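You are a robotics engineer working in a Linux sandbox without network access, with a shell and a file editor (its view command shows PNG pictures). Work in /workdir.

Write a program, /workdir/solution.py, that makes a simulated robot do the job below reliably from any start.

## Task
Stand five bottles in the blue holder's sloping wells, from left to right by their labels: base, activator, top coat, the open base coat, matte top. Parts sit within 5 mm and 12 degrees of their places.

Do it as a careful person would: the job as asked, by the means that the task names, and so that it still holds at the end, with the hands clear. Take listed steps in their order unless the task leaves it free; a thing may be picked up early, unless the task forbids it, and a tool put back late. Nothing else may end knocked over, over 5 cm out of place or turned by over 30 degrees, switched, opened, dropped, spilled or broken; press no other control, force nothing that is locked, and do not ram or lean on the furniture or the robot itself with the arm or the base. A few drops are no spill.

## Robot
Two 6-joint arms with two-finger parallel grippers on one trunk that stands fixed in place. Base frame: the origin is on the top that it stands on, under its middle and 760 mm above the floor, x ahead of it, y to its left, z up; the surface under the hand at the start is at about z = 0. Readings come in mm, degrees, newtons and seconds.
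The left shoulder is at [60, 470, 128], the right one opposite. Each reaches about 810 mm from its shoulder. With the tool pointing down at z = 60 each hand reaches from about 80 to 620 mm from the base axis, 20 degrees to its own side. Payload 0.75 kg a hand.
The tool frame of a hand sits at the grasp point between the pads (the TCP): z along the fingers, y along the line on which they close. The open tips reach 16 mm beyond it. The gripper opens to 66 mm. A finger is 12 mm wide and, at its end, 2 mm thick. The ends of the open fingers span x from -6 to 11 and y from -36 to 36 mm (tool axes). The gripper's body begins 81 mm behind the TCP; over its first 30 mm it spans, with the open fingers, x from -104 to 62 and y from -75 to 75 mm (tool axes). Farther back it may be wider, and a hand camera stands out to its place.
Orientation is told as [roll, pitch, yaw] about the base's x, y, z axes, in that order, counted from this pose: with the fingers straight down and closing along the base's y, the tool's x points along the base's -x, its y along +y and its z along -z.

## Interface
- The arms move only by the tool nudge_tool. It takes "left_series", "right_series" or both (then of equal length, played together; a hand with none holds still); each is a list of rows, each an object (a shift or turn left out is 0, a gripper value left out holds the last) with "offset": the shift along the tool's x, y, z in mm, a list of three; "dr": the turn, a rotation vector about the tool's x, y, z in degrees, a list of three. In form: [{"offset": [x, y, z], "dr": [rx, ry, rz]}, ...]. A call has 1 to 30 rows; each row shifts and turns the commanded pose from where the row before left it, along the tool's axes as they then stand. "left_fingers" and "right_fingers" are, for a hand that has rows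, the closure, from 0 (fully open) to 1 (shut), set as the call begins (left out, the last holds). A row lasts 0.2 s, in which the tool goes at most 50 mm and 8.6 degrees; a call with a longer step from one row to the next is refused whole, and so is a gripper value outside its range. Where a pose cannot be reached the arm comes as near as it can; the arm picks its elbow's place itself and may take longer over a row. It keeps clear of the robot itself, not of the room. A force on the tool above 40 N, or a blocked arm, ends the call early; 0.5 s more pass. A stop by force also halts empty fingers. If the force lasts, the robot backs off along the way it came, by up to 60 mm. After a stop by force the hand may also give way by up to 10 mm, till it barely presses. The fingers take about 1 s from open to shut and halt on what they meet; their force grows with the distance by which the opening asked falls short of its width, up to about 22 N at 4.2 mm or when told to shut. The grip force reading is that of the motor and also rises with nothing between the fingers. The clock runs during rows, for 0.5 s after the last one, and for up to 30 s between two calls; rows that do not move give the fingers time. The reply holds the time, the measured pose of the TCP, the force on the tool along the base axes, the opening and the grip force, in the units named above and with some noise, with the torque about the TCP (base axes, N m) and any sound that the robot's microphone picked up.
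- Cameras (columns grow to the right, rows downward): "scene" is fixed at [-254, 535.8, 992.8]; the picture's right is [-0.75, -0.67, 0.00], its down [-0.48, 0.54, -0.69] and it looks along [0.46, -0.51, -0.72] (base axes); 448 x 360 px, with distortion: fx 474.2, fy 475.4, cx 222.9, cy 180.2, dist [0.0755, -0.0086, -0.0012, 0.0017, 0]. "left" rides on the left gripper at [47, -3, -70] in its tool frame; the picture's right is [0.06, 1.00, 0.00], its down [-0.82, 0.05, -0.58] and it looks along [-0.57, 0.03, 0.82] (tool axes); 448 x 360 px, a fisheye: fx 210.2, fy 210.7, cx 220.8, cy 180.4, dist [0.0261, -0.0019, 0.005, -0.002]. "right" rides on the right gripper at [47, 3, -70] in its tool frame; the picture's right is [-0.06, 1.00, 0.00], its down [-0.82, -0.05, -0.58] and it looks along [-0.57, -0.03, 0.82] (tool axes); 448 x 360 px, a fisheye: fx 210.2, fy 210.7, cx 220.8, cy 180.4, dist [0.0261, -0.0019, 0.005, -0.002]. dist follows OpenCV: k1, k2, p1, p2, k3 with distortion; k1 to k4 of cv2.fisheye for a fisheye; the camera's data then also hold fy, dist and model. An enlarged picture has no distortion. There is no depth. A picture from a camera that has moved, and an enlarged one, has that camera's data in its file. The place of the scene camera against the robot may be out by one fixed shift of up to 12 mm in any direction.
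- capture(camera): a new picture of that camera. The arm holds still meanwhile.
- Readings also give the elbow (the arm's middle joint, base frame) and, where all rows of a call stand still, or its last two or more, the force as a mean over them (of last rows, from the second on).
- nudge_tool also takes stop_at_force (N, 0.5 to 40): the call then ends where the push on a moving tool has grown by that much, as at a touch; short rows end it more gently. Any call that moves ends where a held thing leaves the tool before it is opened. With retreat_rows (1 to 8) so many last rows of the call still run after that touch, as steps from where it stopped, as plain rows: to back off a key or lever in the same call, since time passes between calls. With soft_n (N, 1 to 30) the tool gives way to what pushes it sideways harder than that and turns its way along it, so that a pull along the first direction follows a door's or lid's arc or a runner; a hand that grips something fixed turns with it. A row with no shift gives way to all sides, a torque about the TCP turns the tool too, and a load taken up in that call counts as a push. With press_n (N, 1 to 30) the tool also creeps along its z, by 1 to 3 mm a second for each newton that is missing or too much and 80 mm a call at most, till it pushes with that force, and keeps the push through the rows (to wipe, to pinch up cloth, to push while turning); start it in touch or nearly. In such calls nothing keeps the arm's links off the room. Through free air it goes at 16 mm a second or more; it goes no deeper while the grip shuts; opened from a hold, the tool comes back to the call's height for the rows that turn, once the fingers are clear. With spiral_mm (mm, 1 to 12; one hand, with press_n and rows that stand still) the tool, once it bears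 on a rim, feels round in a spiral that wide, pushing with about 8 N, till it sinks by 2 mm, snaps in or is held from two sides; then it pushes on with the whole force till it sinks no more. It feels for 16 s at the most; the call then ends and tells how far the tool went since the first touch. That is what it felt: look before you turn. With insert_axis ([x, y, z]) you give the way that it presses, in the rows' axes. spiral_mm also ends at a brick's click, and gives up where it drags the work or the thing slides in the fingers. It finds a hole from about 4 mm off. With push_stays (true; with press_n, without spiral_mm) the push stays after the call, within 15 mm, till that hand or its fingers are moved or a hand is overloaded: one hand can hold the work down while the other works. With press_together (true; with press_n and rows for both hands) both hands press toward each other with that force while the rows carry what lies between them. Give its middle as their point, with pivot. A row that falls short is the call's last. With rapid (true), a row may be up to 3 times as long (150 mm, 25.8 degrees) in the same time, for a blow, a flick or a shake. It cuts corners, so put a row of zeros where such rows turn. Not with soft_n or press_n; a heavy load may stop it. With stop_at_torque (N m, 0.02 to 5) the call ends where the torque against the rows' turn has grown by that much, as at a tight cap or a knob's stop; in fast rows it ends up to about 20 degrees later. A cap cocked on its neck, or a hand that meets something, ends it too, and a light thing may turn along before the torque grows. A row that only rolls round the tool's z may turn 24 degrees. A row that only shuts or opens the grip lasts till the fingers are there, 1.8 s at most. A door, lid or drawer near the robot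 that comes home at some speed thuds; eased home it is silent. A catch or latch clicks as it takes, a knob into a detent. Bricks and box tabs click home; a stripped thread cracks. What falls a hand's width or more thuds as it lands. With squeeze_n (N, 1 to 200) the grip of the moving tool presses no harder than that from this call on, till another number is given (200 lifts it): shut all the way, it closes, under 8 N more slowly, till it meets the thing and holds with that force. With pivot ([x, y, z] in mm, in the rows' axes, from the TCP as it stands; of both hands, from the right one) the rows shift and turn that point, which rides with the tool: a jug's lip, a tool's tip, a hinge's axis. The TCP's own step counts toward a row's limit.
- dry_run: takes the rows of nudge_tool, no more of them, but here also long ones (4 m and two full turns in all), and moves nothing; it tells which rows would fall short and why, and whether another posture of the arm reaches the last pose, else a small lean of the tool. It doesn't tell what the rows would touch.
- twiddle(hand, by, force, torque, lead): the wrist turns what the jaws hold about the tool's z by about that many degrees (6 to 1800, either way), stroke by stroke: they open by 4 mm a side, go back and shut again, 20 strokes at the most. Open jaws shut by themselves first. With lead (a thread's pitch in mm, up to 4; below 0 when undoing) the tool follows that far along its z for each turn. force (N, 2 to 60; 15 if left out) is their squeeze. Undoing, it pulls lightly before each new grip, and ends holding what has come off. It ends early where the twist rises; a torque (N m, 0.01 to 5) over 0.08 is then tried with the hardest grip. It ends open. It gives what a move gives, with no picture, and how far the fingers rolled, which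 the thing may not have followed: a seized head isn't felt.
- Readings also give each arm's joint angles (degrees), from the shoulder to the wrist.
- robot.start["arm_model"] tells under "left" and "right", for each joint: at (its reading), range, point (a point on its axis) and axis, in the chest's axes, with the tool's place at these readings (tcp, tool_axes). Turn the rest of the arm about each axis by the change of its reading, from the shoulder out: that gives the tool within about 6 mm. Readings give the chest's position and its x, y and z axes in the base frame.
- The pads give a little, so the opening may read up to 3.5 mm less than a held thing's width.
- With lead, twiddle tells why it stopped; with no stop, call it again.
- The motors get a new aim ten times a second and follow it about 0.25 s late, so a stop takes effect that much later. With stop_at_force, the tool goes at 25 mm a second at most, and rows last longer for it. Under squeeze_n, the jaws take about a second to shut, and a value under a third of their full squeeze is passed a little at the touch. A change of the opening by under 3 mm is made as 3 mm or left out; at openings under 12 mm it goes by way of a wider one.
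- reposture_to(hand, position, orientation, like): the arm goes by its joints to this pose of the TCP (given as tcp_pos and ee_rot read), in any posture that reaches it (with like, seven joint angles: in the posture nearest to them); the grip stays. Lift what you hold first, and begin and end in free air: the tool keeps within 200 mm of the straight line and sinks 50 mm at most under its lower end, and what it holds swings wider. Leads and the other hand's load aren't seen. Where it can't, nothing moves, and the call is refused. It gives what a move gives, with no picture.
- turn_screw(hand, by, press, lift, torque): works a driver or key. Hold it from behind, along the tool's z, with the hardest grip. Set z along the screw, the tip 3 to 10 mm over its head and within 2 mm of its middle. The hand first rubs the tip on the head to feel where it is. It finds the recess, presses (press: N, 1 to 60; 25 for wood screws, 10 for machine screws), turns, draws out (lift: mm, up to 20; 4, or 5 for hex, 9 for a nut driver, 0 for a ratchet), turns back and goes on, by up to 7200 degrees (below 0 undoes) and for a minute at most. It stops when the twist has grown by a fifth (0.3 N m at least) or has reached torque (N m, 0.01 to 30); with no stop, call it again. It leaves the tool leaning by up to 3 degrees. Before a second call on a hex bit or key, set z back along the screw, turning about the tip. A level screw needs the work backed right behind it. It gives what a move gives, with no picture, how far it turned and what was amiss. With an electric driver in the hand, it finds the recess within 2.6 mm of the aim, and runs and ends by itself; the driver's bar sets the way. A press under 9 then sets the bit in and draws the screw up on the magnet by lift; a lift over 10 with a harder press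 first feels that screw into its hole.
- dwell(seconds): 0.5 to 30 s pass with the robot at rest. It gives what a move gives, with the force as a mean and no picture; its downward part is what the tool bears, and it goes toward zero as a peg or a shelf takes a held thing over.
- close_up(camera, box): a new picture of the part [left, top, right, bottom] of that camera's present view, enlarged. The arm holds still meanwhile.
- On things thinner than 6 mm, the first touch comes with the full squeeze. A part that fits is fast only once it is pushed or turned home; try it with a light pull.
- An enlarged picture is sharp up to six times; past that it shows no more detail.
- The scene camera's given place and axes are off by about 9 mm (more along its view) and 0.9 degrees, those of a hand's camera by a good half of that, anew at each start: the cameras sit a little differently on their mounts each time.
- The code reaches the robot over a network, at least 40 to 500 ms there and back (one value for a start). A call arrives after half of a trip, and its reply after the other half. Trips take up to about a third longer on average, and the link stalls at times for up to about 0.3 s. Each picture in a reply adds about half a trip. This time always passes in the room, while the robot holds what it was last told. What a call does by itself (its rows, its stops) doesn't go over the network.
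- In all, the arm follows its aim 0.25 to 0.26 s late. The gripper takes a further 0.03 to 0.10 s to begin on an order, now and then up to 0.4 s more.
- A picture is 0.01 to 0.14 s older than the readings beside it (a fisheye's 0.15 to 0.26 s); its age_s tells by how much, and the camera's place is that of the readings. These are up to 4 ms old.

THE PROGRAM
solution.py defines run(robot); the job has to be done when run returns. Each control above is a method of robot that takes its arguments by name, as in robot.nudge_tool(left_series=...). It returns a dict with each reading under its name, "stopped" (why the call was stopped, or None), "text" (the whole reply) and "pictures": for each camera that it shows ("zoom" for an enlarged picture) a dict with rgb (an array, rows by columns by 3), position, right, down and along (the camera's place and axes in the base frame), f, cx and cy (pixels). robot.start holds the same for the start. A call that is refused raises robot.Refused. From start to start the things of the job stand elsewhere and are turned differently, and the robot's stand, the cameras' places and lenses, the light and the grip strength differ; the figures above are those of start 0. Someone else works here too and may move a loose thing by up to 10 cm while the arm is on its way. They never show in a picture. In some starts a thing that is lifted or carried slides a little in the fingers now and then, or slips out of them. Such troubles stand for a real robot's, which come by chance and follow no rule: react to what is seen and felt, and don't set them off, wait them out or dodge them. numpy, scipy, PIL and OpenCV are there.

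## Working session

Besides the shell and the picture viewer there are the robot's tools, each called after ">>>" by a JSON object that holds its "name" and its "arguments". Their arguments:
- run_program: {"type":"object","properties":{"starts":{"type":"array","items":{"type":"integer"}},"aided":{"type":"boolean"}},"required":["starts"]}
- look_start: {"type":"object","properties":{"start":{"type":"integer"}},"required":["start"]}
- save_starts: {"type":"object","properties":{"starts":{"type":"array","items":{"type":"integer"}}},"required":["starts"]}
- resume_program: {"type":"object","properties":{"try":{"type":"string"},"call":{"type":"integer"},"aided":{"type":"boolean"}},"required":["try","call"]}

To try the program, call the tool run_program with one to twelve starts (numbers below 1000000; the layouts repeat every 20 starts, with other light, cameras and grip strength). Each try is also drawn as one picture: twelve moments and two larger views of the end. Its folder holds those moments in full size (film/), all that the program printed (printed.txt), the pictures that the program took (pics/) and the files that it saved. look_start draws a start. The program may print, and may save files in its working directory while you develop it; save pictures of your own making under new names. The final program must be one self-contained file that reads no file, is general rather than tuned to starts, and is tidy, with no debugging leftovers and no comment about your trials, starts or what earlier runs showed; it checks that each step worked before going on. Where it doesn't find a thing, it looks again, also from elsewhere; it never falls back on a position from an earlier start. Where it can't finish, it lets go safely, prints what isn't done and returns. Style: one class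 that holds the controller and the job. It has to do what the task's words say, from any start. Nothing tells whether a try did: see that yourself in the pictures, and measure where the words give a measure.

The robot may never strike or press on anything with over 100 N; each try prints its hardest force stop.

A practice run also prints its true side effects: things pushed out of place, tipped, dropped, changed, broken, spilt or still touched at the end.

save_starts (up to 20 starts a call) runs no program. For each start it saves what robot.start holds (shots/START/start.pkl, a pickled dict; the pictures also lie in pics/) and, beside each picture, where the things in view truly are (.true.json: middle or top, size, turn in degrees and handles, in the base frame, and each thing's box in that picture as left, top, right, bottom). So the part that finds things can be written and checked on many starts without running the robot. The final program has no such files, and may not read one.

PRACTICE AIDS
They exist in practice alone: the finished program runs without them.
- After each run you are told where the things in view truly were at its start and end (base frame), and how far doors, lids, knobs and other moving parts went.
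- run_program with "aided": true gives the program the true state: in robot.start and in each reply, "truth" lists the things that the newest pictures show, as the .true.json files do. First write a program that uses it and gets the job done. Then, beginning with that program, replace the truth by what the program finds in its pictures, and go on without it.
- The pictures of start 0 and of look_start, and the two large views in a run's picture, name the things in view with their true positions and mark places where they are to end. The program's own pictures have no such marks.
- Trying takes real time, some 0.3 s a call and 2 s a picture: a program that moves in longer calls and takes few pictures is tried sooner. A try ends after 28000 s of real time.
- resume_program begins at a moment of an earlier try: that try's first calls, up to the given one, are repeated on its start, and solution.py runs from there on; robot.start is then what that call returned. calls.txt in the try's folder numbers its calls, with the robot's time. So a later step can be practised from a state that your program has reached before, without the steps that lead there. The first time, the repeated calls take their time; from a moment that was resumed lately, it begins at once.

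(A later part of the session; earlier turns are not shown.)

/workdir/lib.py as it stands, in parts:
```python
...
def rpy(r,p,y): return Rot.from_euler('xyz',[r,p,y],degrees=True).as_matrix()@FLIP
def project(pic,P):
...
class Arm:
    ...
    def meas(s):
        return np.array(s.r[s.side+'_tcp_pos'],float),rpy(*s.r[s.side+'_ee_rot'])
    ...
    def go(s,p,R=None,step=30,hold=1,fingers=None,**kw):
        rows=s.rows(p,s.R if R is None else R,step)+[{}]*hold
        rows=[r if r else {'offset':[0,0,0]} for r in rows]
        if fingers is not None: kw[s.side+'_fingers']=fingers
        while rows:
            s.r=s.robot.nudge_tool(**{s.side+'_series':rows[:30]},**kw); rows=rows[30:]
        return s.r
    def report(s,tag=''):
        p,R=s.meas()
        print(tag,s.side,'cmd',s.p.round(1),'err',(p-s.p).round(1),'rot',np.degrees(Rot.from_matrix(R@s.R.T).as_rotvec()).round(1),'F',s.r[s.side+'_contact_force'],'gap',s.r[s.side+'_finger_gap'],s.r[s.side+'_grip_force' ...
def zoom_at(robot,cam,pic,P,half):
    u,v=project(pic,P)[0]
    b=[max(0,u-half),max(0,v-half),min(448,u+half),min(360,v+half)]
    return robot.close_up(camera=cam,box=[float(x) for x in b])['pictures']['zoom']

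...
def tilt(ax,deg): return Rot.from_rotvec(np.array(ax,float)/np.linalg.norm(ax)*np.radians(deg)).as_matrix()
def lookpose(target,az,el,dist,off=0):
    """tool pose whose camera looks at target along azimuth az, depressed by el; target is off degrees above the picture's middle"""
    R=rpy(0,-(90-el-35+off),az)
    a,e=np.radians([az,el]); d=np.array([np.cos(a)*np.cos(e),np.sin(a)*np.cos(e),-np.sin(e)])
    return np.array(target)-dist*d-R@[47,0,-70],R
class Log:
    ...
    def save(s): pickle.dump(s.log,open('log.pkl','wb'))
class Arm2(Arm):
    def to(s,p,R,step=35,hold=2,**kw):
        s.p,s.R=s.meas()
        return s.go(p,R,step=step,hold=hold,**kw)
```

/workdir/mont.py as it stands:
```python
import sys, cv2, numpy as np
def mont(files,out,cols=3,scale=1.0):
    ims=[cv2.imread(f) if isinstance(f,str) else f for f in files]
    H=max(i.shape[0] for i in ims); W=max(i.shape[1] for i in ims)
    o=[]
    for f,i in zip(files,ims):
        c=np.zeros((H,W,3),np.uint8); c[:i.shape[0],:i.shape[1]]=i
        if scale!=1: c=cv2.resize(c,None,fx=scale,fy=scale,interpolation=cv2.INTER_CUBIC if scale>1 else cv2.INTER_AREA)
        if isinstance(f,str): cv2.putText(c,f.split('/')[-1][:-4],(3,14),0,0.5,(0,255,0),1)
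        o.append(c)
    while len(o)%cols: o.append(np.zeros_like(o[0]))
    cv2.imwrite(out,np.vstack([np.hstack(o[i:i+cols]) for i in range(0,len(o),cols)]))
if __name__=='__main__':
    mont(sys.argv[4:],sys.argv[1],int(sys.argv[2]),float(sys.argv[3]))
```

>>> {"name": "run_program", "arguments": {"starts": [7]}}

```text
start 7: the program ran to its end; ended at 63 s after 66 calls; force stops 0; side effects: none; picture: runs/006_start7/film.png
truly, at the start (base frame, mm): dip base bottle middle [221.0, 181.0, 26.0], turned -45.0 degrees; activator bottle middle [206.0, 17.0, 26.0], turned -94.0 degrees; top coat bottle middle [314.0, 243.0, 26.0], turned -61.0 degrees; base coat gel bottle middle [264.0, -51.0, 26.0], turned -97.0 degrees; matte top coat bottle middle [212.0, 114.0, 26.0], turned -85.0 degrees; base coat gel brush cap middle [330.0, 32.0, 9.0], turned 11.0 degrees; green-stand nail tip middle [311.0, -145.0, 36.0], turned -20.0 degrees; activator brush cap middle [206.0, 17.0, 42.0], turned -94.0 degrees; teal marble ink brush cap middle [435.0, -165.0, 40.0], turned -115.0 degrees; gold-stand nail tip middle [236.0, -116.0, 36.0], turned -28.0 degrees; green tip stand middle [310.0, -145.0, 18.0], turned -20.0 degrees; glitter finger rest middle [319.0, 102.0, 11.0], turned -90.0 degrees; hexagon bottle holder middle [412.0, 100.0, 15.0], turned -90.0 degrees; teal marble ink bottle middle [435.0, -165.0, 26.0], turned -115.0 degrees; gold tip stand middle [235.0, -115.0, 18.0], turned -28.0 degrees; black-stand nail tip middle [326.0, -210.0, 36.0], turned 10.0 degrees
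truly, at the end (base frame, mm): dip base bottle middle [221.0, 181.0, 26.0], turned -45.0 degrees; activator bottle middle [206.0, 17.0, 26.0], turned -94.0 degrees; top coat bottle middle [314.0, 243.0, 26.0], turned -61.0 degrees; base coat gel bottle middle [264.0, -51.0, 26.0], turned -97.0 degrees; matte top coat bottle middle [212.0, 114.0, 26.0], turned -85.0 degrees; matte top coat brush cap middle [212.0, 114.0, 40.0], turned -85.0 degrees; dip base brush cap middle [221.0, 181.0, 42.0], turned -45.0 degrees; activator brush cap middle [206.0, 17.0, 42.0], turned -94.0 degrees; top coat brush cap middle [314.0, 243.0, 42.0], turned -61.0 degrees; blue-stand nail tip middle [246.0, -235.0, 36.0], turned 5.0 degrees; black-stand nail tip middle [326.0, -210.0, 36.0], turned 10.0 degrees; glitter finger rest middle [319.0, 102.0, 11.0], turned -90.0 degrees; silver-stand nail tip middle [229.0, -175.0, 36.0], turned -10.0 degrees; blue tip stand middle [245.0, -235.0, 18.0], turned 5.0 degrees; black tip stand middle [325.0, -210.0, 18.0], turned 10.0 degrees; green-stand nail tip middle [311.0, -145.0, 36.0], turned -20.0 degrees
, 0.0, 97.3, 0.4, 92.6, 38.1] None
 left cmd [389.7 150.  171.1] err [1.6 0.1 1.8] rot [ 0.   0.1 -0.1] F [0.3, -0.9, 1.0] gap 66.0 0.1 q [45.5, 18.0, 0.0, 76.5, -3.5, 82.2, 45.8] None
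 left cmd [342.8 150.  155. ] err [-0.5 -0.9 -7.5] rot [0.9 0.2 0. ] F [2.2, -3.8, 0.5] gap 66.0 0.1 q [58.5, 6.6, 0.0, 100.9, -24.4, 61.9, 67.9] None
 left cmd [387.6 125.6 168.6] err [-2.1  1.1  6.4] rot [-0.6 -0.5 -0.1] F [-1.0, 1.2, -0.5] gap 66.0 0.0 q [50.7, 23.1, 0.0, 68.6, -9.9, 88.5, 95.9] None
 left cmd [396.2 165.8 171.1] err [ 2.4 -1.3 -6.9] rot [0.4 0.6 0.5] F [3.0, -3.2, -0.4] gap 66.0 0.0 q [41.9, 16.7, 0.0, 79.9, 0.4, 79.1, -2.8] None
 left cmd [412.  157.5 172.8] err [-2.   2.4  7. ] rot [-0.6 -0.7  0.1] F [-2.8, 2.1, -0.4] gap 66.0 0.0 q [43.1, 24.0, 0.0, 65.7, -3.7, 92.8, -46.8] None
 left cmd [412.  229.2 155. ] err [ 2.1 -1.6 -6.6] rot [ 0.3  1.1 -0. ] F [3.1, -1.8, 1.0] gap 66.0 0.0 q [24.0, 8.6, 0.0, 98.1, 25.2, 65.9, -74.8] None
 left cmd [427.8 175.8 171.1] err [-2.5  1.1  6.8] rot [-0.4 -0.9  0.2] F [-2.7, 2.0, -0.9] gap 66.0 0.1 q [36.7, 21.9, 0.0, 69.4, 4.6, 88.4, -98.3] None
 left cmd [434.  173.9 171.1] err [ 0.5 -0.4  0.2] rot [-0.2  0.1 -0.2] F [-2.1, 1.2, -0.2] gap 66.0 0.1 q [36.8, 26.9, 0.0, 62.7, 3.8, 93.6, -133.3] None
 left cmd [447.9 176.3 147.8] err [0.6 0.3 0.4] rot [ 0.4  0.1 -0.3] F [-1.4, 1.1, -0.5] gap 66.0 0.1 q [33.1, 36.0, 0.0, 52.9, 10.0, 102.2, -136.1] None
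 left cmd [279.4 303.  163. ] err [-1.2  0.3  2.6] rot [-0.1 -0.1  0. ] F [1.7, -0.6, 1.3] gap 66.0 0.1 q [28.0, -28.7, 0.0, 132.8, 15.8, 55.3, -38.7] None
 left cmd [234.1 243.  156.4] err [-1.3  2.9 -0.3] rot [-0.1 -0.3  0.2] F [-0.2, 1.7, -0.3] gap 66.0 0.1 q [72.2, -20.0, 0.0, 129.8, -32.3, 64.1, 85.2] None
 left cmd [252.8 191.7 156.4] err [ 0.1 -2.3 -0. ] rot [ 0.1 -0.1 -0.5] F [-0.8, 2.1, -0.7] gap 66.0 0.1 q [71.4, 3.6, 0.0, 104.7, -28.0, 84.2, 117.0] None
 left cmd [151.8 181.  163. ] err [ 0.4 -0.9 -1.4] rot [ 0.5 -0.4  0.9] F [0.9, -2.4, 0.4] gap 66.0 0.0 q [88.8, -9.9, 0.0, 117.7, -26.5, 74.3, 97.2] None
 left cmd [176.1 258.8 149. ] err [ 0.4 -1.5  0.3] rot [-0.6  0.2 -0.2] F [0.1, -1.3, 1.0] gap 66.0 0.1 q [61.7, -43.6, 0.0, 147.9, -0.7, 40.3, 2.0] None
 left cmd [172.1 183.2 156.4] err [-0.4  3.9 -0.5] rot [-0.  -0.1 -0.4] F [0.0, 2.1, -0.6] gap 66.0 0.1 q [72.4, -26.2, 0.0, 134.6, -8.9, 42.5, 16.9] None
 left cmd [157.4 133.9 168.5] err [ 2.4 -0.9  1.8] rot [ 0.1 -0.2 -0. ] F [-0.5, 1.9, -0.6] gap 66.0 0.0 q [83.6, -6.4, 0.0, 110.8, -19.5, 67.7, 69.7] None
```

```bash
cd /workdir; ls runs/006_start7; python3 mont.py v/a.png 4 1.0 $(ls runs/006_start7/pics/*zoom.png | sed -n '1,31p' | awk 'NR%2==1')
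```

```text
calls.txt
film
film.png
log.pkl
pics
printed.txt
solution.py
```

View /workdir/v/a.png

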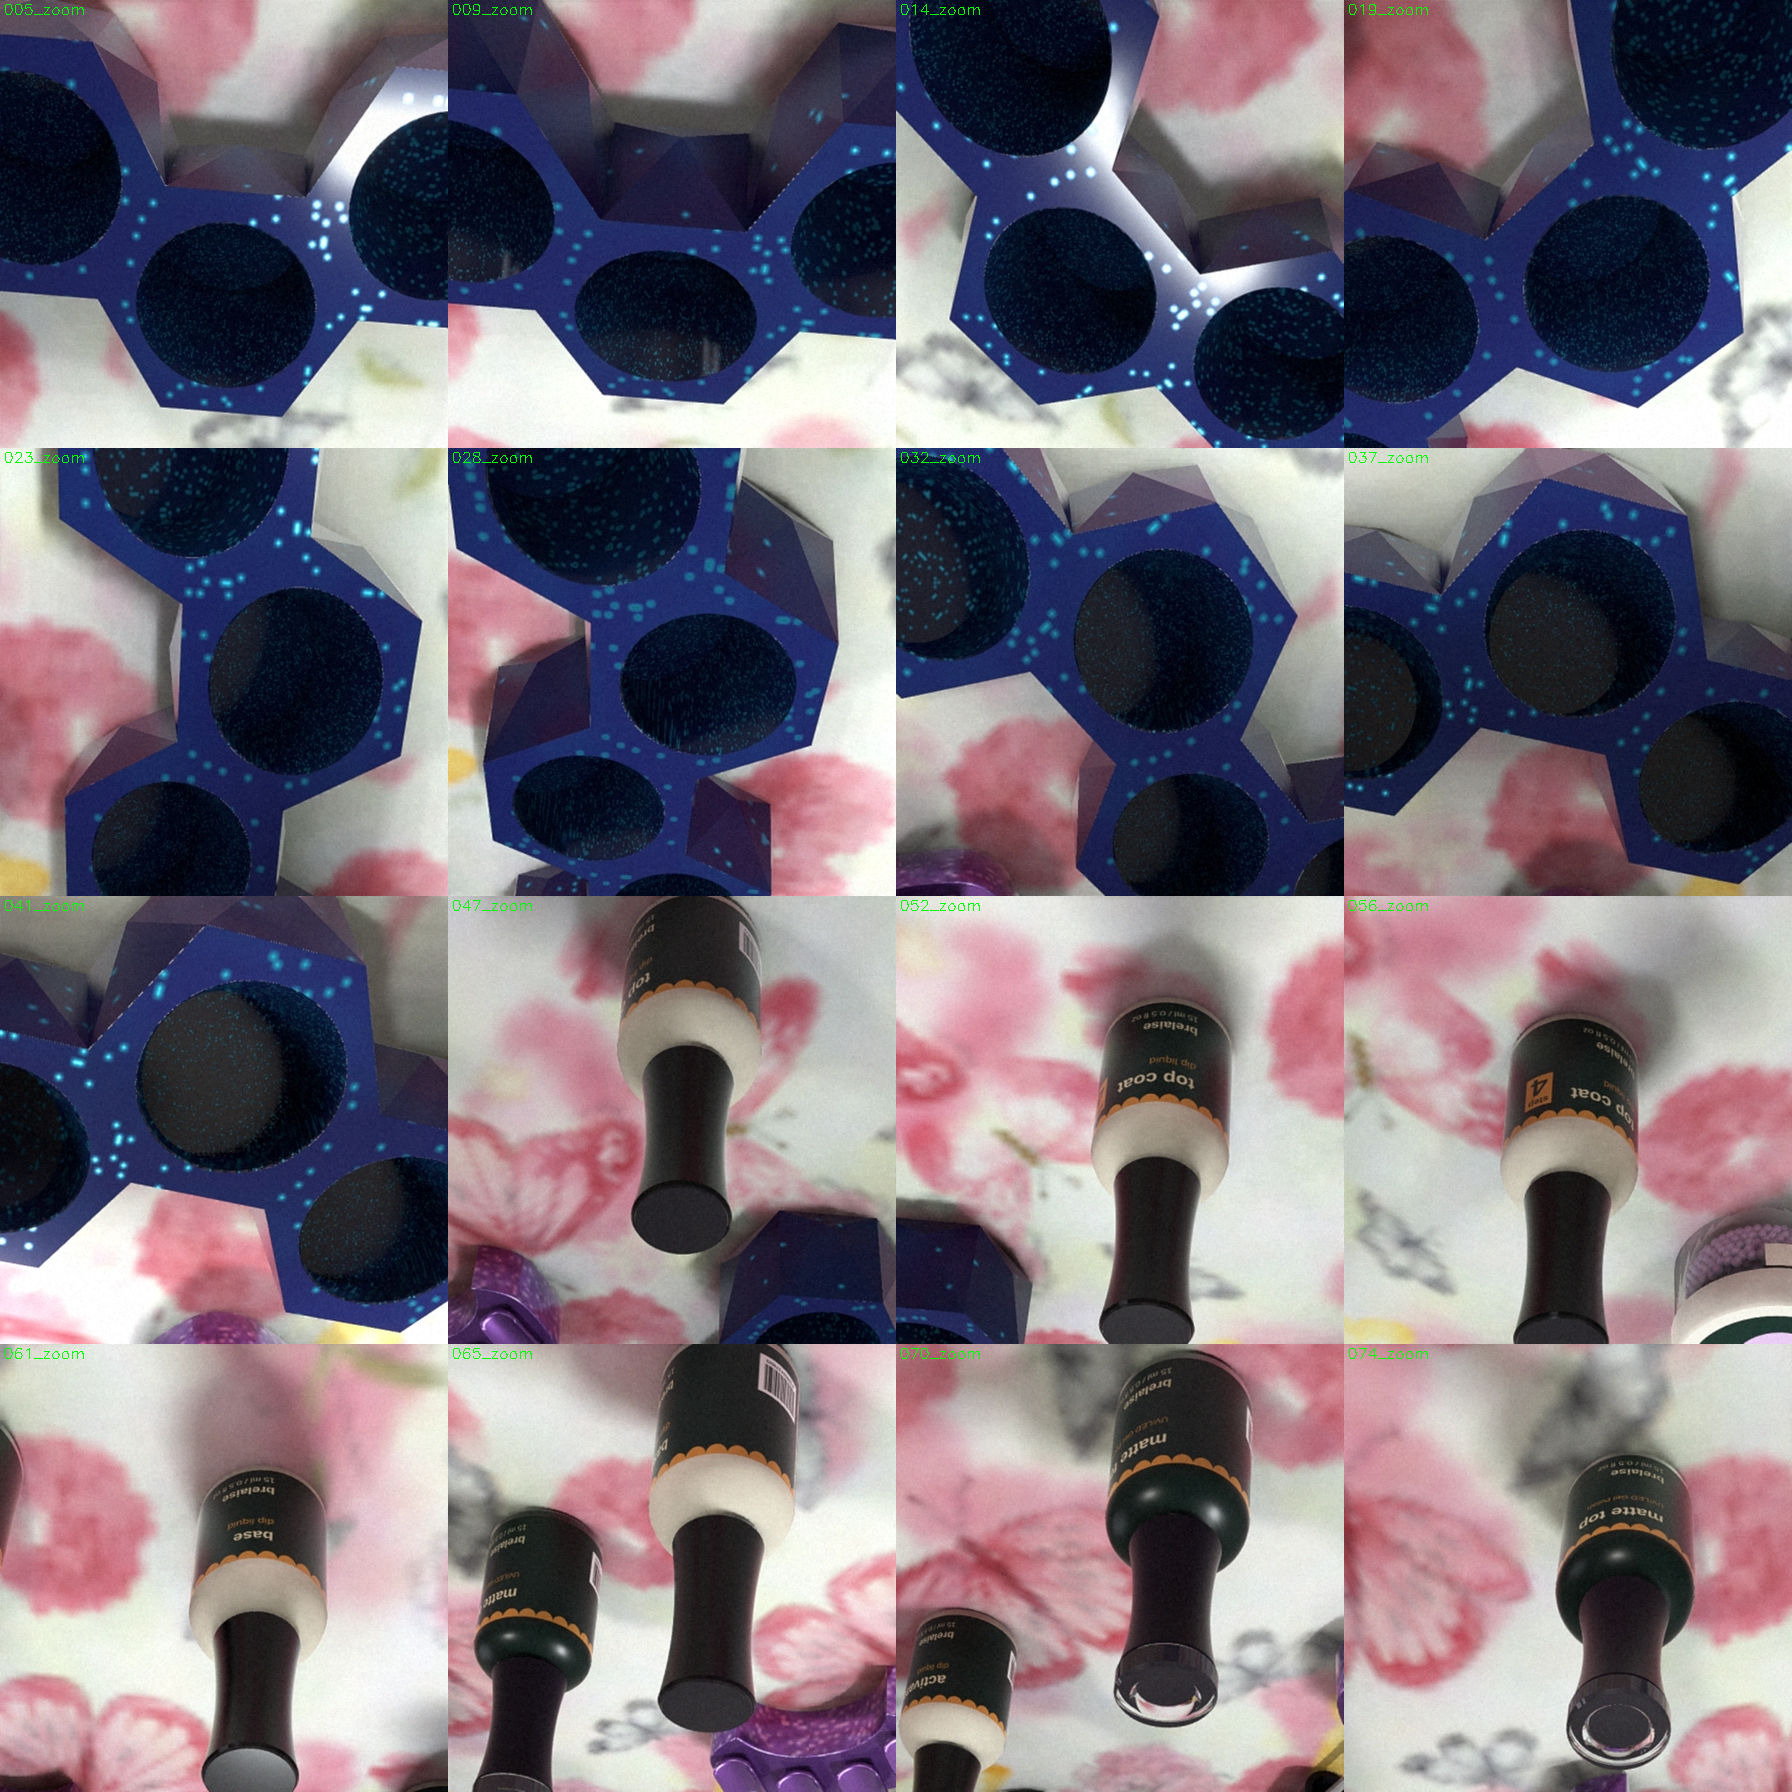

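```bash
cd /workdir; cat > ba.py <<'EOF'
"""Offline: true camera poses of all hand-camera stations of a run, from the cloth pattern."""
from lib import *
from scipy.optimize import least_squares
from scipy.sparse import lil_matrix
def camR(pic): return Rot.from_matrix(np.c_[pic['right'],pic['down'],pic['along']]).as_matrix()
def setpose(pic,p,R): return dict(pic,position=p,right=R[:,0],down=R[:,1],along=R[:,2])
def stations(log):
    st=[]; last=log[0][2]; cur={}
    for n,k,r in log[1:]:
        if n in('capture','close_up'):
            cam=k['camera']
            if cam=='scene': continue
            pic=list(r['pictures'].values())[0]
            if cam not in cur: cur[cam]=dict(cam=cam,pics=[],read=last); st.append(cur[cam])
            cur[cam]['pics'].append(pic)
        elif n!='dry_run': last=r; cur={}
    return st
def ortho(pic,x0,x1,y0,y1,res,z=0):
    X,Y=np.meshgrid(np.arange(x0,x1,res),np.arange(y0,y1,res))
    P=np.c_[X.ravel(),Y.ravel(),np.full(X.size,z)]
    uv=project(pic,P).astype(np.float32); uv[(P-pic['position'])@pic['along']<5]=-10
    uv=uv.reshape(*X.shape,2)
    return cv2.remap(pic['rgb'],uv[...,0],uv[...,1],cv2.INTER_CUBIC)
def feats(s):
    sift=cv2.SIFT_create(contrastThreshold=0.012); P=[];D=[];W=[]
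    for pic in s['pics']:
        res=1.0 if pic.get('model') else 0.6
        x0,y0=60,-350
        im=ortho(pic,x0,600,y0,400,res); g=im[...,1]
        m=cv2.erode((cv2.blur(im.max(2),(3,3))>75).astype(np.uint8),np.ones((9,9)))
        kp,d=sift.detectAndCompute(g,m)
        if not kp: continue
        p=np.array([[x0+k.pt[0]*res-0.25*res,y0+k.pt[1]*res-0.25*res,0] for k in kp])
        v=p-pic['position']; dist=np.linalg.norm(v,axis=1)
        ok=(-v[:,2]/dist>0.45)&(np.array([k.size*res for k in kp])<14)
        P.append(np.c_[p[ok],(v[ok]/dist[ok,None])@camR(pic)]); D.append(d[ok])
    s['P']=np.vstack(P); s['D']=np.vstack(D)
def solve(st,verbose=True):
    for s in st: feats(s)
    M=[]; bf=cv2.BFMatcher()
    for i in range(len(st)):
        for j in range(i):
            a,b=st[i],st[j]
            if len(a['D'])<5 or len(b['D'])<5: continue
            m=[(x.queryIdx,x.trainIdx) for x,y in bf.knnMatch(a['D'],b['D'],k=2) if x.distance<0.85*y.distance]
            m=np.array(m).reshape(-1,2); pa,pb=a['P'][m[:,0]],b['P'][m[:,1]]
            ok=np.linalg.norm(pa[:,:2]-pb[:,:2],axis=1)<70; pa,pb=pa[ok],pb[ok]
            if len(pa)<15: continue
            H,inl=cv2.findHomography(pa[:,:2],pb[:,:2],cv2.RANSAC,0.8)
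            if H is None or inl.sum()<15: continue
            k=np.flatnonzero(inl.ravel()); k=np.random.RandomState(0).permutation(k)[:120]
            M.append(np.c_[np.full(len(k),i),np.full(len(k),j),pa[k,3:],pb[k,3:]])
    M=np.vstack(M); I,J=M[:,0].astype(int),M[:,1].astype(int)
    p0=np.array([s['pics'][0]['position'] for s in st]); R0=np.array([camR(s['pics'][0]) for s in st])
    def poses(x):
        x=x.reshape(-1,6); return p0+x[:,:3],Rot.from_rotvec(x[:,3:]/200).as_matrix()@R0
    def res(x):
        p,R=poses(x)
        def g(I,d):
            d=np.einsum('nij,nj->ni',R[I],d); return p[I,:2]-d[:,:2]*(p[I,2]/d[:,2])[:,None]
        sc=p0[:,2].mean()/p[:,2].mean()
        return np.r_[((g(I,M[:,2:5])-g(J,M[:,5:8]))*sc).ravel(),x*0.01]
    r=least_squares(res,np.zeros(6*len(st)),loss='soft_l1',f_scale=0.3,max_nfev=40)
    p,R=poses(r.x)
    for i,s in enumerate(st): s['p'],s['R'],s['p0'],s['R0'],s['n']=p[i],R[i],p0[i],R0[i],int((I==i).sum()+(J==i).sum()); s.pop('D'); s.pop('P')
    if verbose: print('matches',len(M),'median res',np.median(abs(r.fun[:2*len(M)])))
    return st
if __name__=='__main__':
    import sys
    st=solve(stations(pickle.load(open(sys.argv[1]+'/log.pkl','rb'))))
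    for s in st:
        rd=s['read']; c=s['cam']; Rt=rpy(*rd[c+'_ee_rot']); dR=s['R']@s['R0'].T
        tcp=np.array(rd[c+'_tcp_pos']); tt=s['p']+dR@(tcp-s['p0']); rv=np.degrees(Rot.from_matrix(dR).as_rotvec())
        print(c,s['n'],tcp,'dcam',(s['p']-s['p0']).round(1),'dtcp',(tt-tcp).round(1),'rot',rv.round(1),'in tool',(Rt.T@rv).round(1),rd[c+'_joint angles'])
    pickle.dump(st,open(sys.argv[1]+'/st.pkl','wb'))
EOF
time python3 ba.py runs/006_start7
```

```text
matches 13228 median res 0.23507234023768678
left 1594 [391.3 150.1 172.9] dcam [5.7 2.9 0.7] dtcp [5.1 2.  0.2] rot [-2.5  0.5  2.1] in tool [ 2.3  0.5 -2.3] [45.5, 18.0, 0.0, 76.5, -3.5, 82.2, 45.8]
left 1666 [342.3 149.1 147.5] dcam [ 4.6 -0.3  1.6] dtcp [3.6 0.5 0.1] rot [-2.3  1.1  2. ] in tool [ 1.2  1.1 -2.8] [58.5, 6.6, 0.0, 100.9, -24.4, 61.9, 67.9]
left 1688 [385.5 126.7 175. ] dcam [6.5 5.9 1.6] dtcp [ 4.5  4.3 -0.8] rot [-2.6  0.6  1.9] in tool [ 1.1  2.3 -2.2] [50.7, 23.1, 0.0, 68.6, -9.9, 88.5, 95.9]
left 1632 [398.6 164.5 164.2] dcam [ 3.   1.4 -1.3] dtcp [4.1 0.2 0. ] rot [-2.4  0.3  2.2] in tool [ 1.7 -1.5 -2.4] [41.9, 16.7, 0.0, 79.9, 0.4, 79.1, -2.8]
left 1772 [410.  159.9 179.8] dcam [ 0.6  3.2 -3.2] dtcp [ 1.8  0.4 -1.4] rot [-2.4  0.3  2. ] in tool [ 0.4 -2.4 -2. ] [43.1, 24.0, 0.0, 65.7, -3.7, 92.8, -46.8]
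left 1644 [414.1 227.6 148.4] dcam [-1.7  2.2  0.6] dtcp [2.8 1.  3.1] rot [-1.9 -0.7  3.1] in tool [-1.9 -1.9 -2.5] [24.0, 8.6, 0.0, 98.1, 25.2, 65.9, -74.8]
left 1757 [425.3 176.9 177.9] dcam [-2.3  5.2 -1.8] dtcp [-0.3  1.3 -0.3] rot [-2.3 -0.3  2.3] in tool [-2.  -1.4 -2.1] [36.7, 21.9, 0.0, 69.4, 4.6, 88.4, -98.3]
left 1654 [434.5 173.5 171.3] dcam [-2.2  7.8 -0.7] dtcp [-1.2  3.2 -0.4] rot [-2.4 -0.3  2.2] in tool [-2.6 -0.1 -1.9] [36.8, 26.9, 0.0, 62.7, 3.8, 93.6, -133.3]
left 1674 [448.5 176.6 148.2] dcam [-2.6  8.4 -0.3] dtcp [-1.5  3.5 -0.2] rot [-2.4 -0.5  2.3] in tool [-3.   0.1 -1.6] [33.1, 36.0, 0.0, 52.9, 10.0, 102.2, -136.1]
left 1799 [278.2 303.3 165.6] dcam [-3.7 -3.8  0.6] dtcp [-0.3 -3.3  3.2] rot [-2.1 -0.5  2.9] in tool [-0.7 -2.1 -2.8] [28.0, -28.7, 0.0, 132.8, 15.8, 55.3, -38.7]
left 1719 [232.8 245.9 156.1] dcam [-1.9 -3.2  0.5] dtcp [-3.  -2.  -1.7] rot [-2.   1.6  1.9] in tool [ 0.8  1.6 -2.7] [72.2, -20.0, 0.0, 129.8, -32.3, 64.1, 85.2]
left 1725 [252.9 189.4 156.4] dcam [2.  0.7 1. ] dtcp [-0.9  1.2 -2.6] rot [-2.2  1.7  2. ] in tool [-0.4  2.7 -2. ] [71.4, 3.6, 0.0, 104.7, -28.0, 84.2, 117.0]
left 1558 [152.2 180.1 161.6] dcam [-0.3 -5.8  1.1] dtcp [-2.1 -4.7 -1.7] rot [-1.7  2.1  1.9] in tool [ 0.7  2.2 -2.4] [88.8, -9.9, 0.0, 117.7, -26.5, 74.3, 97.2]
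left 1505 [176.5 257.3 149.3] dcam [-5.3 -8.9  2.6] dtcp [-2.9 -8.1  4.5] rot [-2.1  0.9  2.4] in tool [ 0.1 -1.4 -3. ] [61.7, -43.6, 0.0, 147.9, -0.7, 40.3, 2.0]
left 1424 [171.7 187.1 155.9] dcam [-3.5 -8.8  2.3] dtcp [-1.7 -8.4  3.7] rot [-2.   1.3  2.3] in tool [ 0.6 -1.1 -3.1] [72.4, -26.2, 0.0, 134.6, -8.9, 42.5, 16.9]
left 1645 [159.8 133.  170.3] dcam [ 1.  -7.2  2. ] dtcp [-0.  -6.6  0.5] rot [-1.8  1.9  1.9] in tool [ 1.6  1.2 -2.7] [83.6, -6.4, 0.0, 110.8, -19.5, 67.7, 69.7]
real	0m29.043s
user	0m50.400s
sys	0m2.095s
```

```bash
cd /workdir; python3 -c "
from ba import *
from mont import mont
st=pickle.load(open('runs/006_start7/st.pkl','rb'))
o=[]
for i in [0,4,7,8]:
    s=st[i]; pic=setpose(s['pics'][2],s['p'],s['R'])
    im=ortho(pic,360,465,-20,220,0.25,30)[...,::-1]
    o.append((np.clip(im/120,0,1)**0.7*255).astype(np.uint8))
mont(o,'v/a.png',4,1)
"
```

```text
(no output)
```

View /workdir/v/a.png

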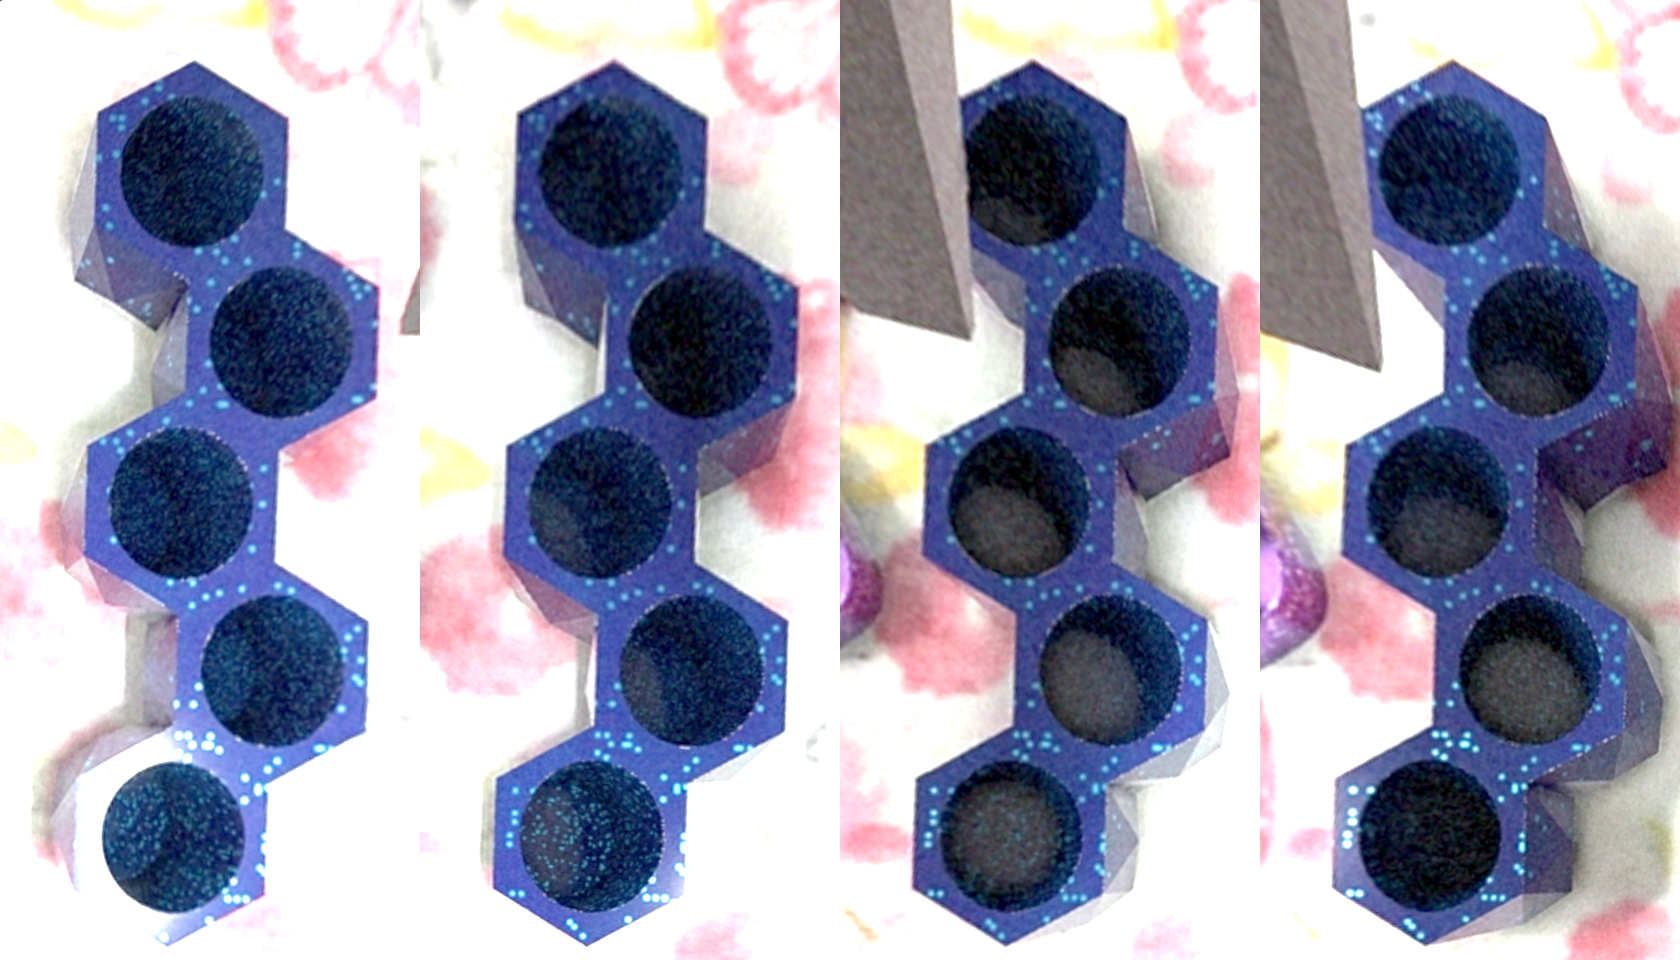

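```bash
cd /workdir; cat > fitlib.py <<'EOF'
from ba import *
from mont import mont
def edges(img,uv,uv2,half,blur=1.0,sign=0):
    t=uv2-uv; t/=np.linalg.norm(t,axis=1)[:,None]+1e-12; n=np.c_[t[:,1],-t[:,0]]
    s=np.arange(-half-1,half+1.01,0.5)
    G=uv[:,None]+s[None,:,None]*n[:,None]
    im=cv2.GaussianBlur(img.astype(np.float32),(0,0),blur)
    pr=sum(cv2.remap(im,(G[...,0]+k*t[:,None,0]).astype(np.float32),(G[...,1]+k*t[:,None,1]).astype(np.float32),cv2.INTER_LINEAR) for k in(-2,0,2))/3
    g=pr[:,2:]-pr[:,:-2]
    if g.ndim==3: g=np.linalg.norm(g,axis=2)
    elif sign: g=g*sign
    else: g=abs(g)
    k=g[:,1:-1].argmax(1)+1; i=np.arange(len(k)); a,b,c=g[i,k-1],g[i,k],g[i,k+1]
    d=s[k+1]+0.5*np.clip(0.5*(a-c)/np.minimum(a-2*b+c,-1e-6),-1,1)
    ok=(G.min((1,2))>1)&(G[...,0].max(1)<img.shape[1]-2)&(G[...,1].max(1)<img.shape[0]-2)&(abs(d)<half-0.3)
    return uv+d[:,None]*n,n,b*ok
def draw(img,uv,col=(0,255,0),sc=2):
    for u,v in uv:
        if abs(u)<5000 and abs(v)<5000: cv2.circle(img,(int(round(((u+.5)*sc-.5)*8)),int(round(((v+.5)*sc-.5)*8))),6,col,-1,cv2.LINE_AA,3)
EOF
cat > fith.py <<'EOF'
from fitlib import *
st=pickle.load(open('runs/006_start7/st.pkl','rb'))
pics=[setpose(p,s['p'],s['R']) for s in st[:9] for p in s['pics'][1:]]
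def model(x,e=0):
    cx,cy,yaw,z,a,rx,ry,ox,oy=x
    C=np.array([[(-1 if k%2==0 else 1)*a*3**.5/4,(2-k)*1.5*a] for k in range(5)])
    P=[]
    for k in range(5):
        for j in range(6):
            nrm=np.array([np.cos(j*np.pi/3),np.sin(j*np.pi/3)]); m=C[k]+nrm*a*3**.5/2
            if np.linalg.norm(C-(C[k]+nrm*a*3**.5),axis=1).min()<1: continue
            for t in np.linspace(-.4,.4,7): P.append(m+(t+e)*a*np.array([-nrm[1],nrm[0]]))
    for k in range(5):
        for t in np.arange(48)*np.pi/24: P.append(C[k]+[ox+rx*np.cos(t+e),oy+ry*np.sin(t+e)])
    P=np.array(P); return np.c_[P,np.zeros(len(P))]@tilt([0,0,1],yaw).T+[cx,cy,z]
x=np.array([417,106,1.7,30,27.5,17.7,18.7,0,0])
for half in (8,4,2,2):
    ob=[edges(np.log(p['rgb']+20.),project(p,model(x)),project(p,model(x,.01)),half) for p in pics]
    def res(x):
        P=model(x); return np.concatenate([(((project(p,P)-q)*n).sum(1))[w>0.03] for p,(q,n,w) in zip(pics,ob)])
    r=least_squares(res,x,loss='cauchy',f_scale=0.5); x=r.x; print(x.round(2),np.median(abs(r.fun)))
pickle.dump(x,open('hx.pkl','wb'))
# floor
def floor(y,e=0):
    th,depth,rx,ry,dx=y
    cx,cy,yaw,z,a=x[:5]
    C=np.array([[(-1 if k%2==0 else 1)*a*3**.5/4+x[7]+dx,(2-k)*1.5*a,0] for k in range(5)])
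    t=np.arange(48)*np.pi/24+e
    ring=np.c_[rx*np.cos(t),ry*np.sin(t),np.full(48,-depth)]@tilt([0,1,0],th).T
    return (C[:,None]+ring).reshape(-1,3)@tilt([0,0,1],yaw).T+[cx,cy,z]
def vis(p,P):
    d=P-p['position']; Q=p['position']+d*((x[3]-p['position'][2])/d[:,2])[:,None]
    c=model(x)[-240:].reshape(5,48,3).mean(1)
    return np.linalg.norm(Q.reshape(5,48,3)-c[:,None],axis=2).ravel()<16.3
y=np.array([20,24,16.5,16.5,0])
pp=pics[0::2]
for half in (10,6,4,3):
    ob=[edges(np.log(cv2.medianBlur(p['rgb'],5)+10.),project(p,floor(y)),project(p,floor(y,.01)),half,1.5) for p in pp]
    ms=[(w>0.02)&vis(p,floor(y)) for p,(q,n,w) in zip(pp,ob)]
    def res(y):
        P=floor(y); return np.concatenate([(((project(p,P)-q)*n).sum(1))[m] for p,(q,n,w),m in zip(pp,ob,ms)]+[[y[4]*3]])
    r=least_squares(res,y,loss='cauchy',f_scale=1); y=r.x; print(y.round(2),np.median(abs(r.fun)),len(r.fun))
o=[]
for i in [0,2,4,6,7,8]:
    p=pp[i]; im=(np.clip(cv2.resize(p['rgb'][...,::-1],None,fx=1.4,fy=1.4)/80,0,1)**.7*255).astype(np.uint8)
    draw(im,project(p,model(x)),sc=1.4); draw(im,project(p,floor(y))[vis(p,floor(y))],(0,0,255),sc=1.4); o.append(im)
mont(o,'v/a.png',3)
EOF
python3 fith.py
```

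```text
[4.1692e+02 1.0645e+02 1.5900e+00 3.0850e+01 2.7580e+01 1.7770e+01
 1.8730e+01 4.0000e-02 0.0000e+00] 0.49878459463221125
[4.1693e+02 1.0644e+02 1.5900e+00 3.0800e+01 2.7580e+01 1.7760e+01
 1.8720e+01 3.0000e-02 3.0000e-02] 0.45091603058229923
[4.1695e+02 1.0643e+02 1.6000e+00 3.0780e+01 2.7580e+01 1.7750e+01
 1.8690e+01 2.0000e-02 8.0000e-02] 0.41431329867366856
[4.1695e+02 1.0643e+02 1.6000e+00 3.0780e+01 2.7580e+01 1.7750e+01
 1.8680e+01 2.0000e-02 1.0000e-01] 0.408286680779887
[26.03 21.58 15.54 15.38  1.15] 2.237877554731986 344
[24.69 20.81 15.14 15.34  0.13] 1.541159679373342 376
[24.85 20.51 15.01 15.31  0.06] 1.1763514967011908 366
[25.05 20.46 15.   15.3   0.1 ] 0.954042276004937 339
```

View /workdir/v/a.png

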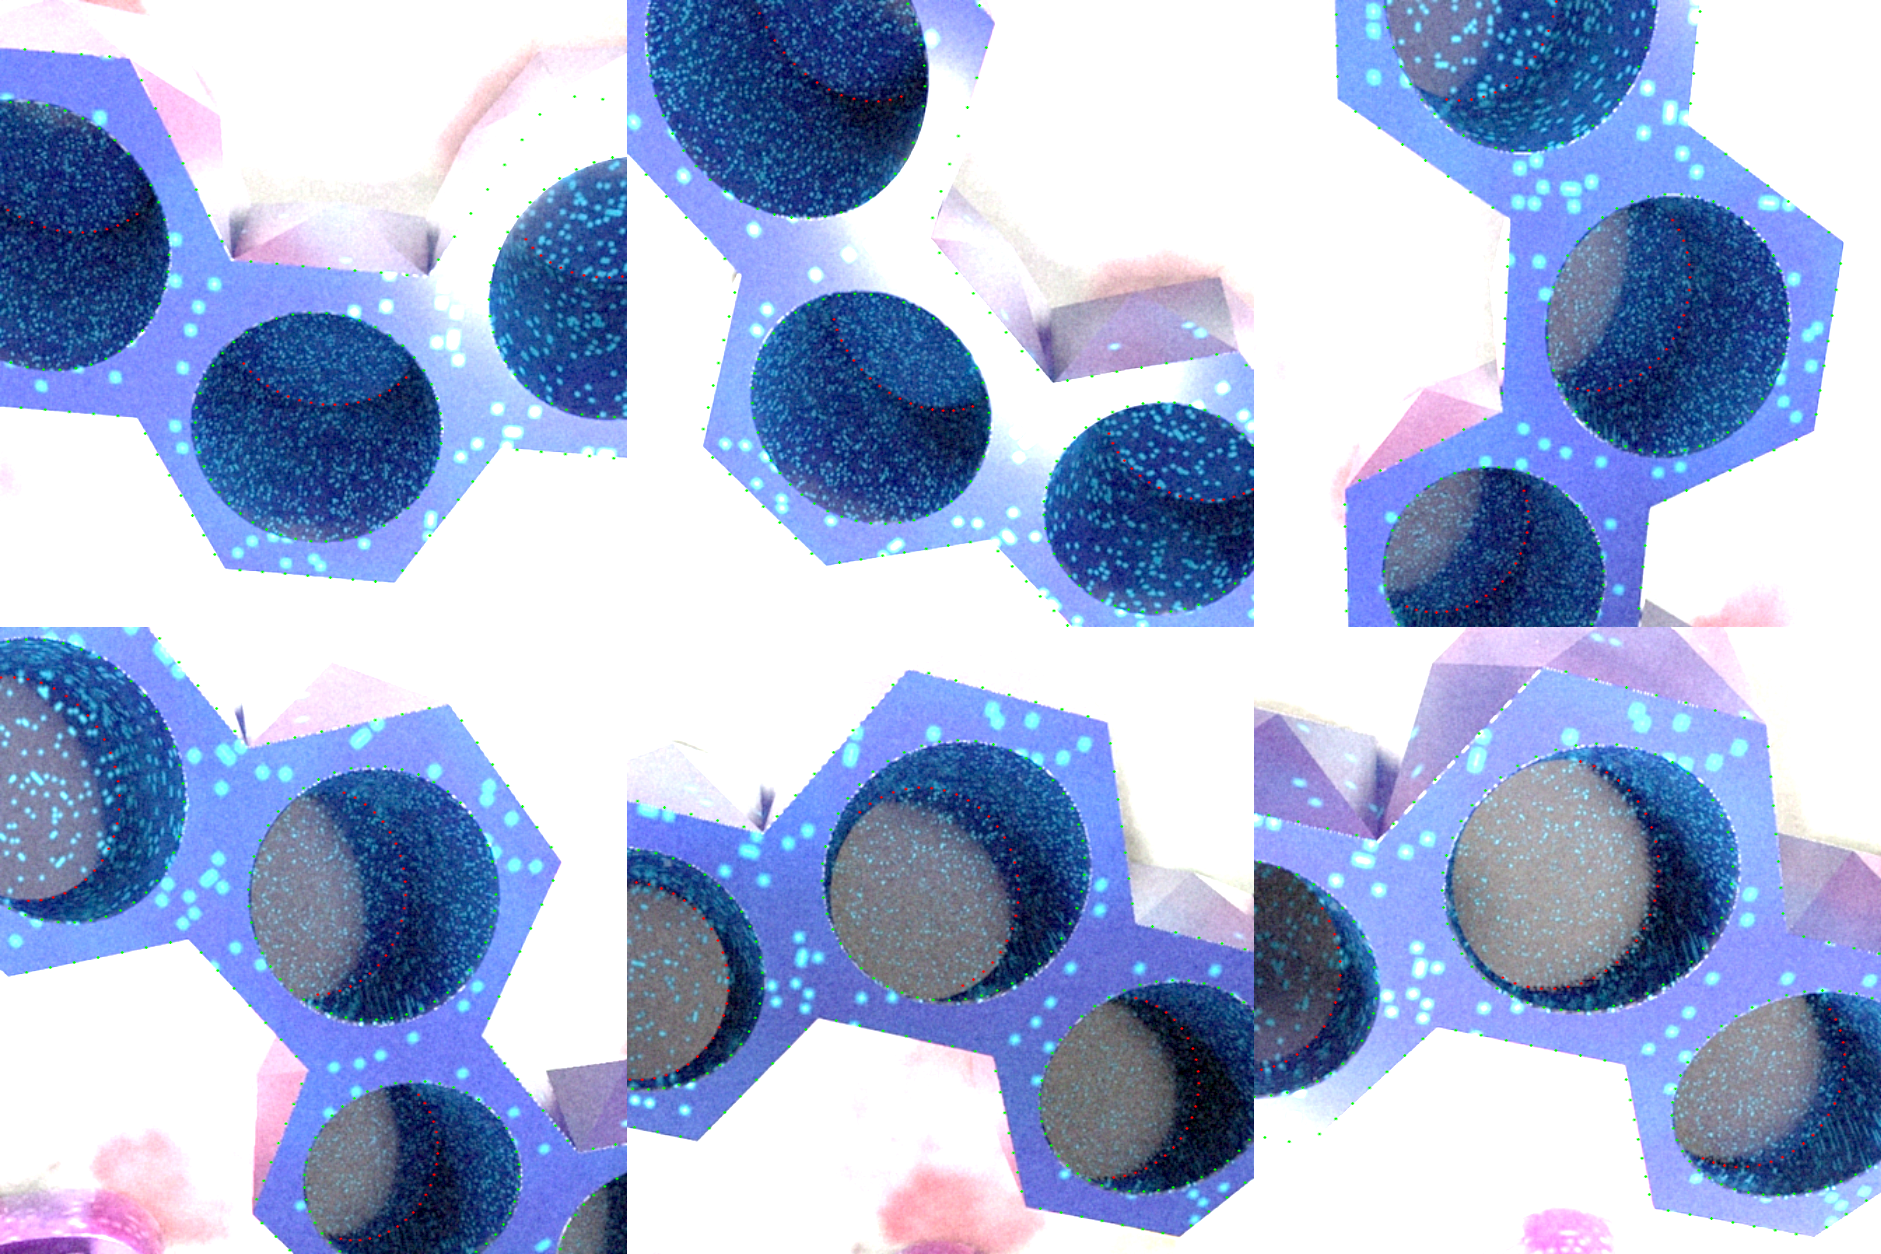

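```bash
cd /workdir; cat > solution.py <<'EOF'
import sys; sys.path.insert(0,'/workdir')
from lib import *
def run(robot):
    robot=Log(robot)
    L=Arm2(robot,'left'); R=Arm2(robot,'right')
    L.go([300,300,250],rpy(0,0,0))
    sc=robot.start['pictures']['scene']
    out=[]
    p0=np.array([385,-40,150.]); R0=rpy(0,-12,0)
    R.go(p0,R0,hold=2)
    for ax in range(3):
        for k in list(range(1,8))+list(range(6,-8,-1))+list(range(-6,1)):
            p=p0.copy(); p[ax]+=k*1.2
            R.go(p,R0,hold=0); out.append((p,R0,R.meas(),R.r['right_contact_force']))
            if k in(7,-7,0):
                robot.close_up(camera='right',box=[120,0,328,200])
    pickle.dump(out,open('steps.pkl','wb'))
    zoom_at(robot,'scene',sc,[370,-40,210],70)
    for f in (0,0.5,0.72,1):
        R.go(p0,R0,hold=6,fingers=f); R.report()
        robot.close_up(camera='right',box=[120,80,328,280])
        if f==0:
            robot.close_up(camera='right',box=[110,120,190,200])
            robot.close_up(camera='right',box=[260,120,340,200])
        else: robot.close_up(camera='right',box=[180,110,270,200])
    zoom_at(robot,'scene',sc,[370,-40,180],40)
    R.go(p0,R0,hold=6,fingers=0)
    R.go([300,-200,200],rpy(0,0,0))
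    for tg,az,el,dist in [([290,-162,30],0,45,200),([290,-162,30],40,30,200),([290,-162,30],80,25,200),([209,-54,38],70,25,220),([209,-54,38],40,35,220),([209,25,38],30,40,220)]:
        p,r=lookpose(tg,az,el,dist,25)
        R.to(p,r,hold=3); R.report()
        pic=robot.capture(camera='right')['pictures']['right']
        zoom_at(robot,'right',pic,tg,45)
        zoom_at(robot,'right',pic,tg,100)
    robot.save()
EOF
python3 -c "
from lib import *
for tg,az,el,dist in [([290,-162,30],0,45,200),([290,-162,30],40,30,200),([290,-162,30],80,25,200),([209,-54,38],70,25,220),([209,-54,38],40,35,220),([209,25,38],30,40,220)]:
    p,r=lookpose(tg,az,el,dist,25); print(p.round(),(p+r@[62,0,-81]).round(),(p+r@[47,0,-70]).round())
"
```

```text
[ 227. -162.  141.] [ 130. -162.  172.] [ 149. -162.  171.]
[ 222. -219.  121.] [ 143. -285.  126.] [ 157. -273.  130.]
[ 273. -257.  113.] [ 255. -358.  109.] [ 259. -341.  115.]
[ 170. -162.  129.] [ 135. -258.  125.] [ 141. -241.  131.]
[ 134. -117.  148.] [  57. -182.  161.] [  71. -170.  164.]
[133. -19. 156.] [ 47. -69. 178.] [ 63. -59. 179.]
```

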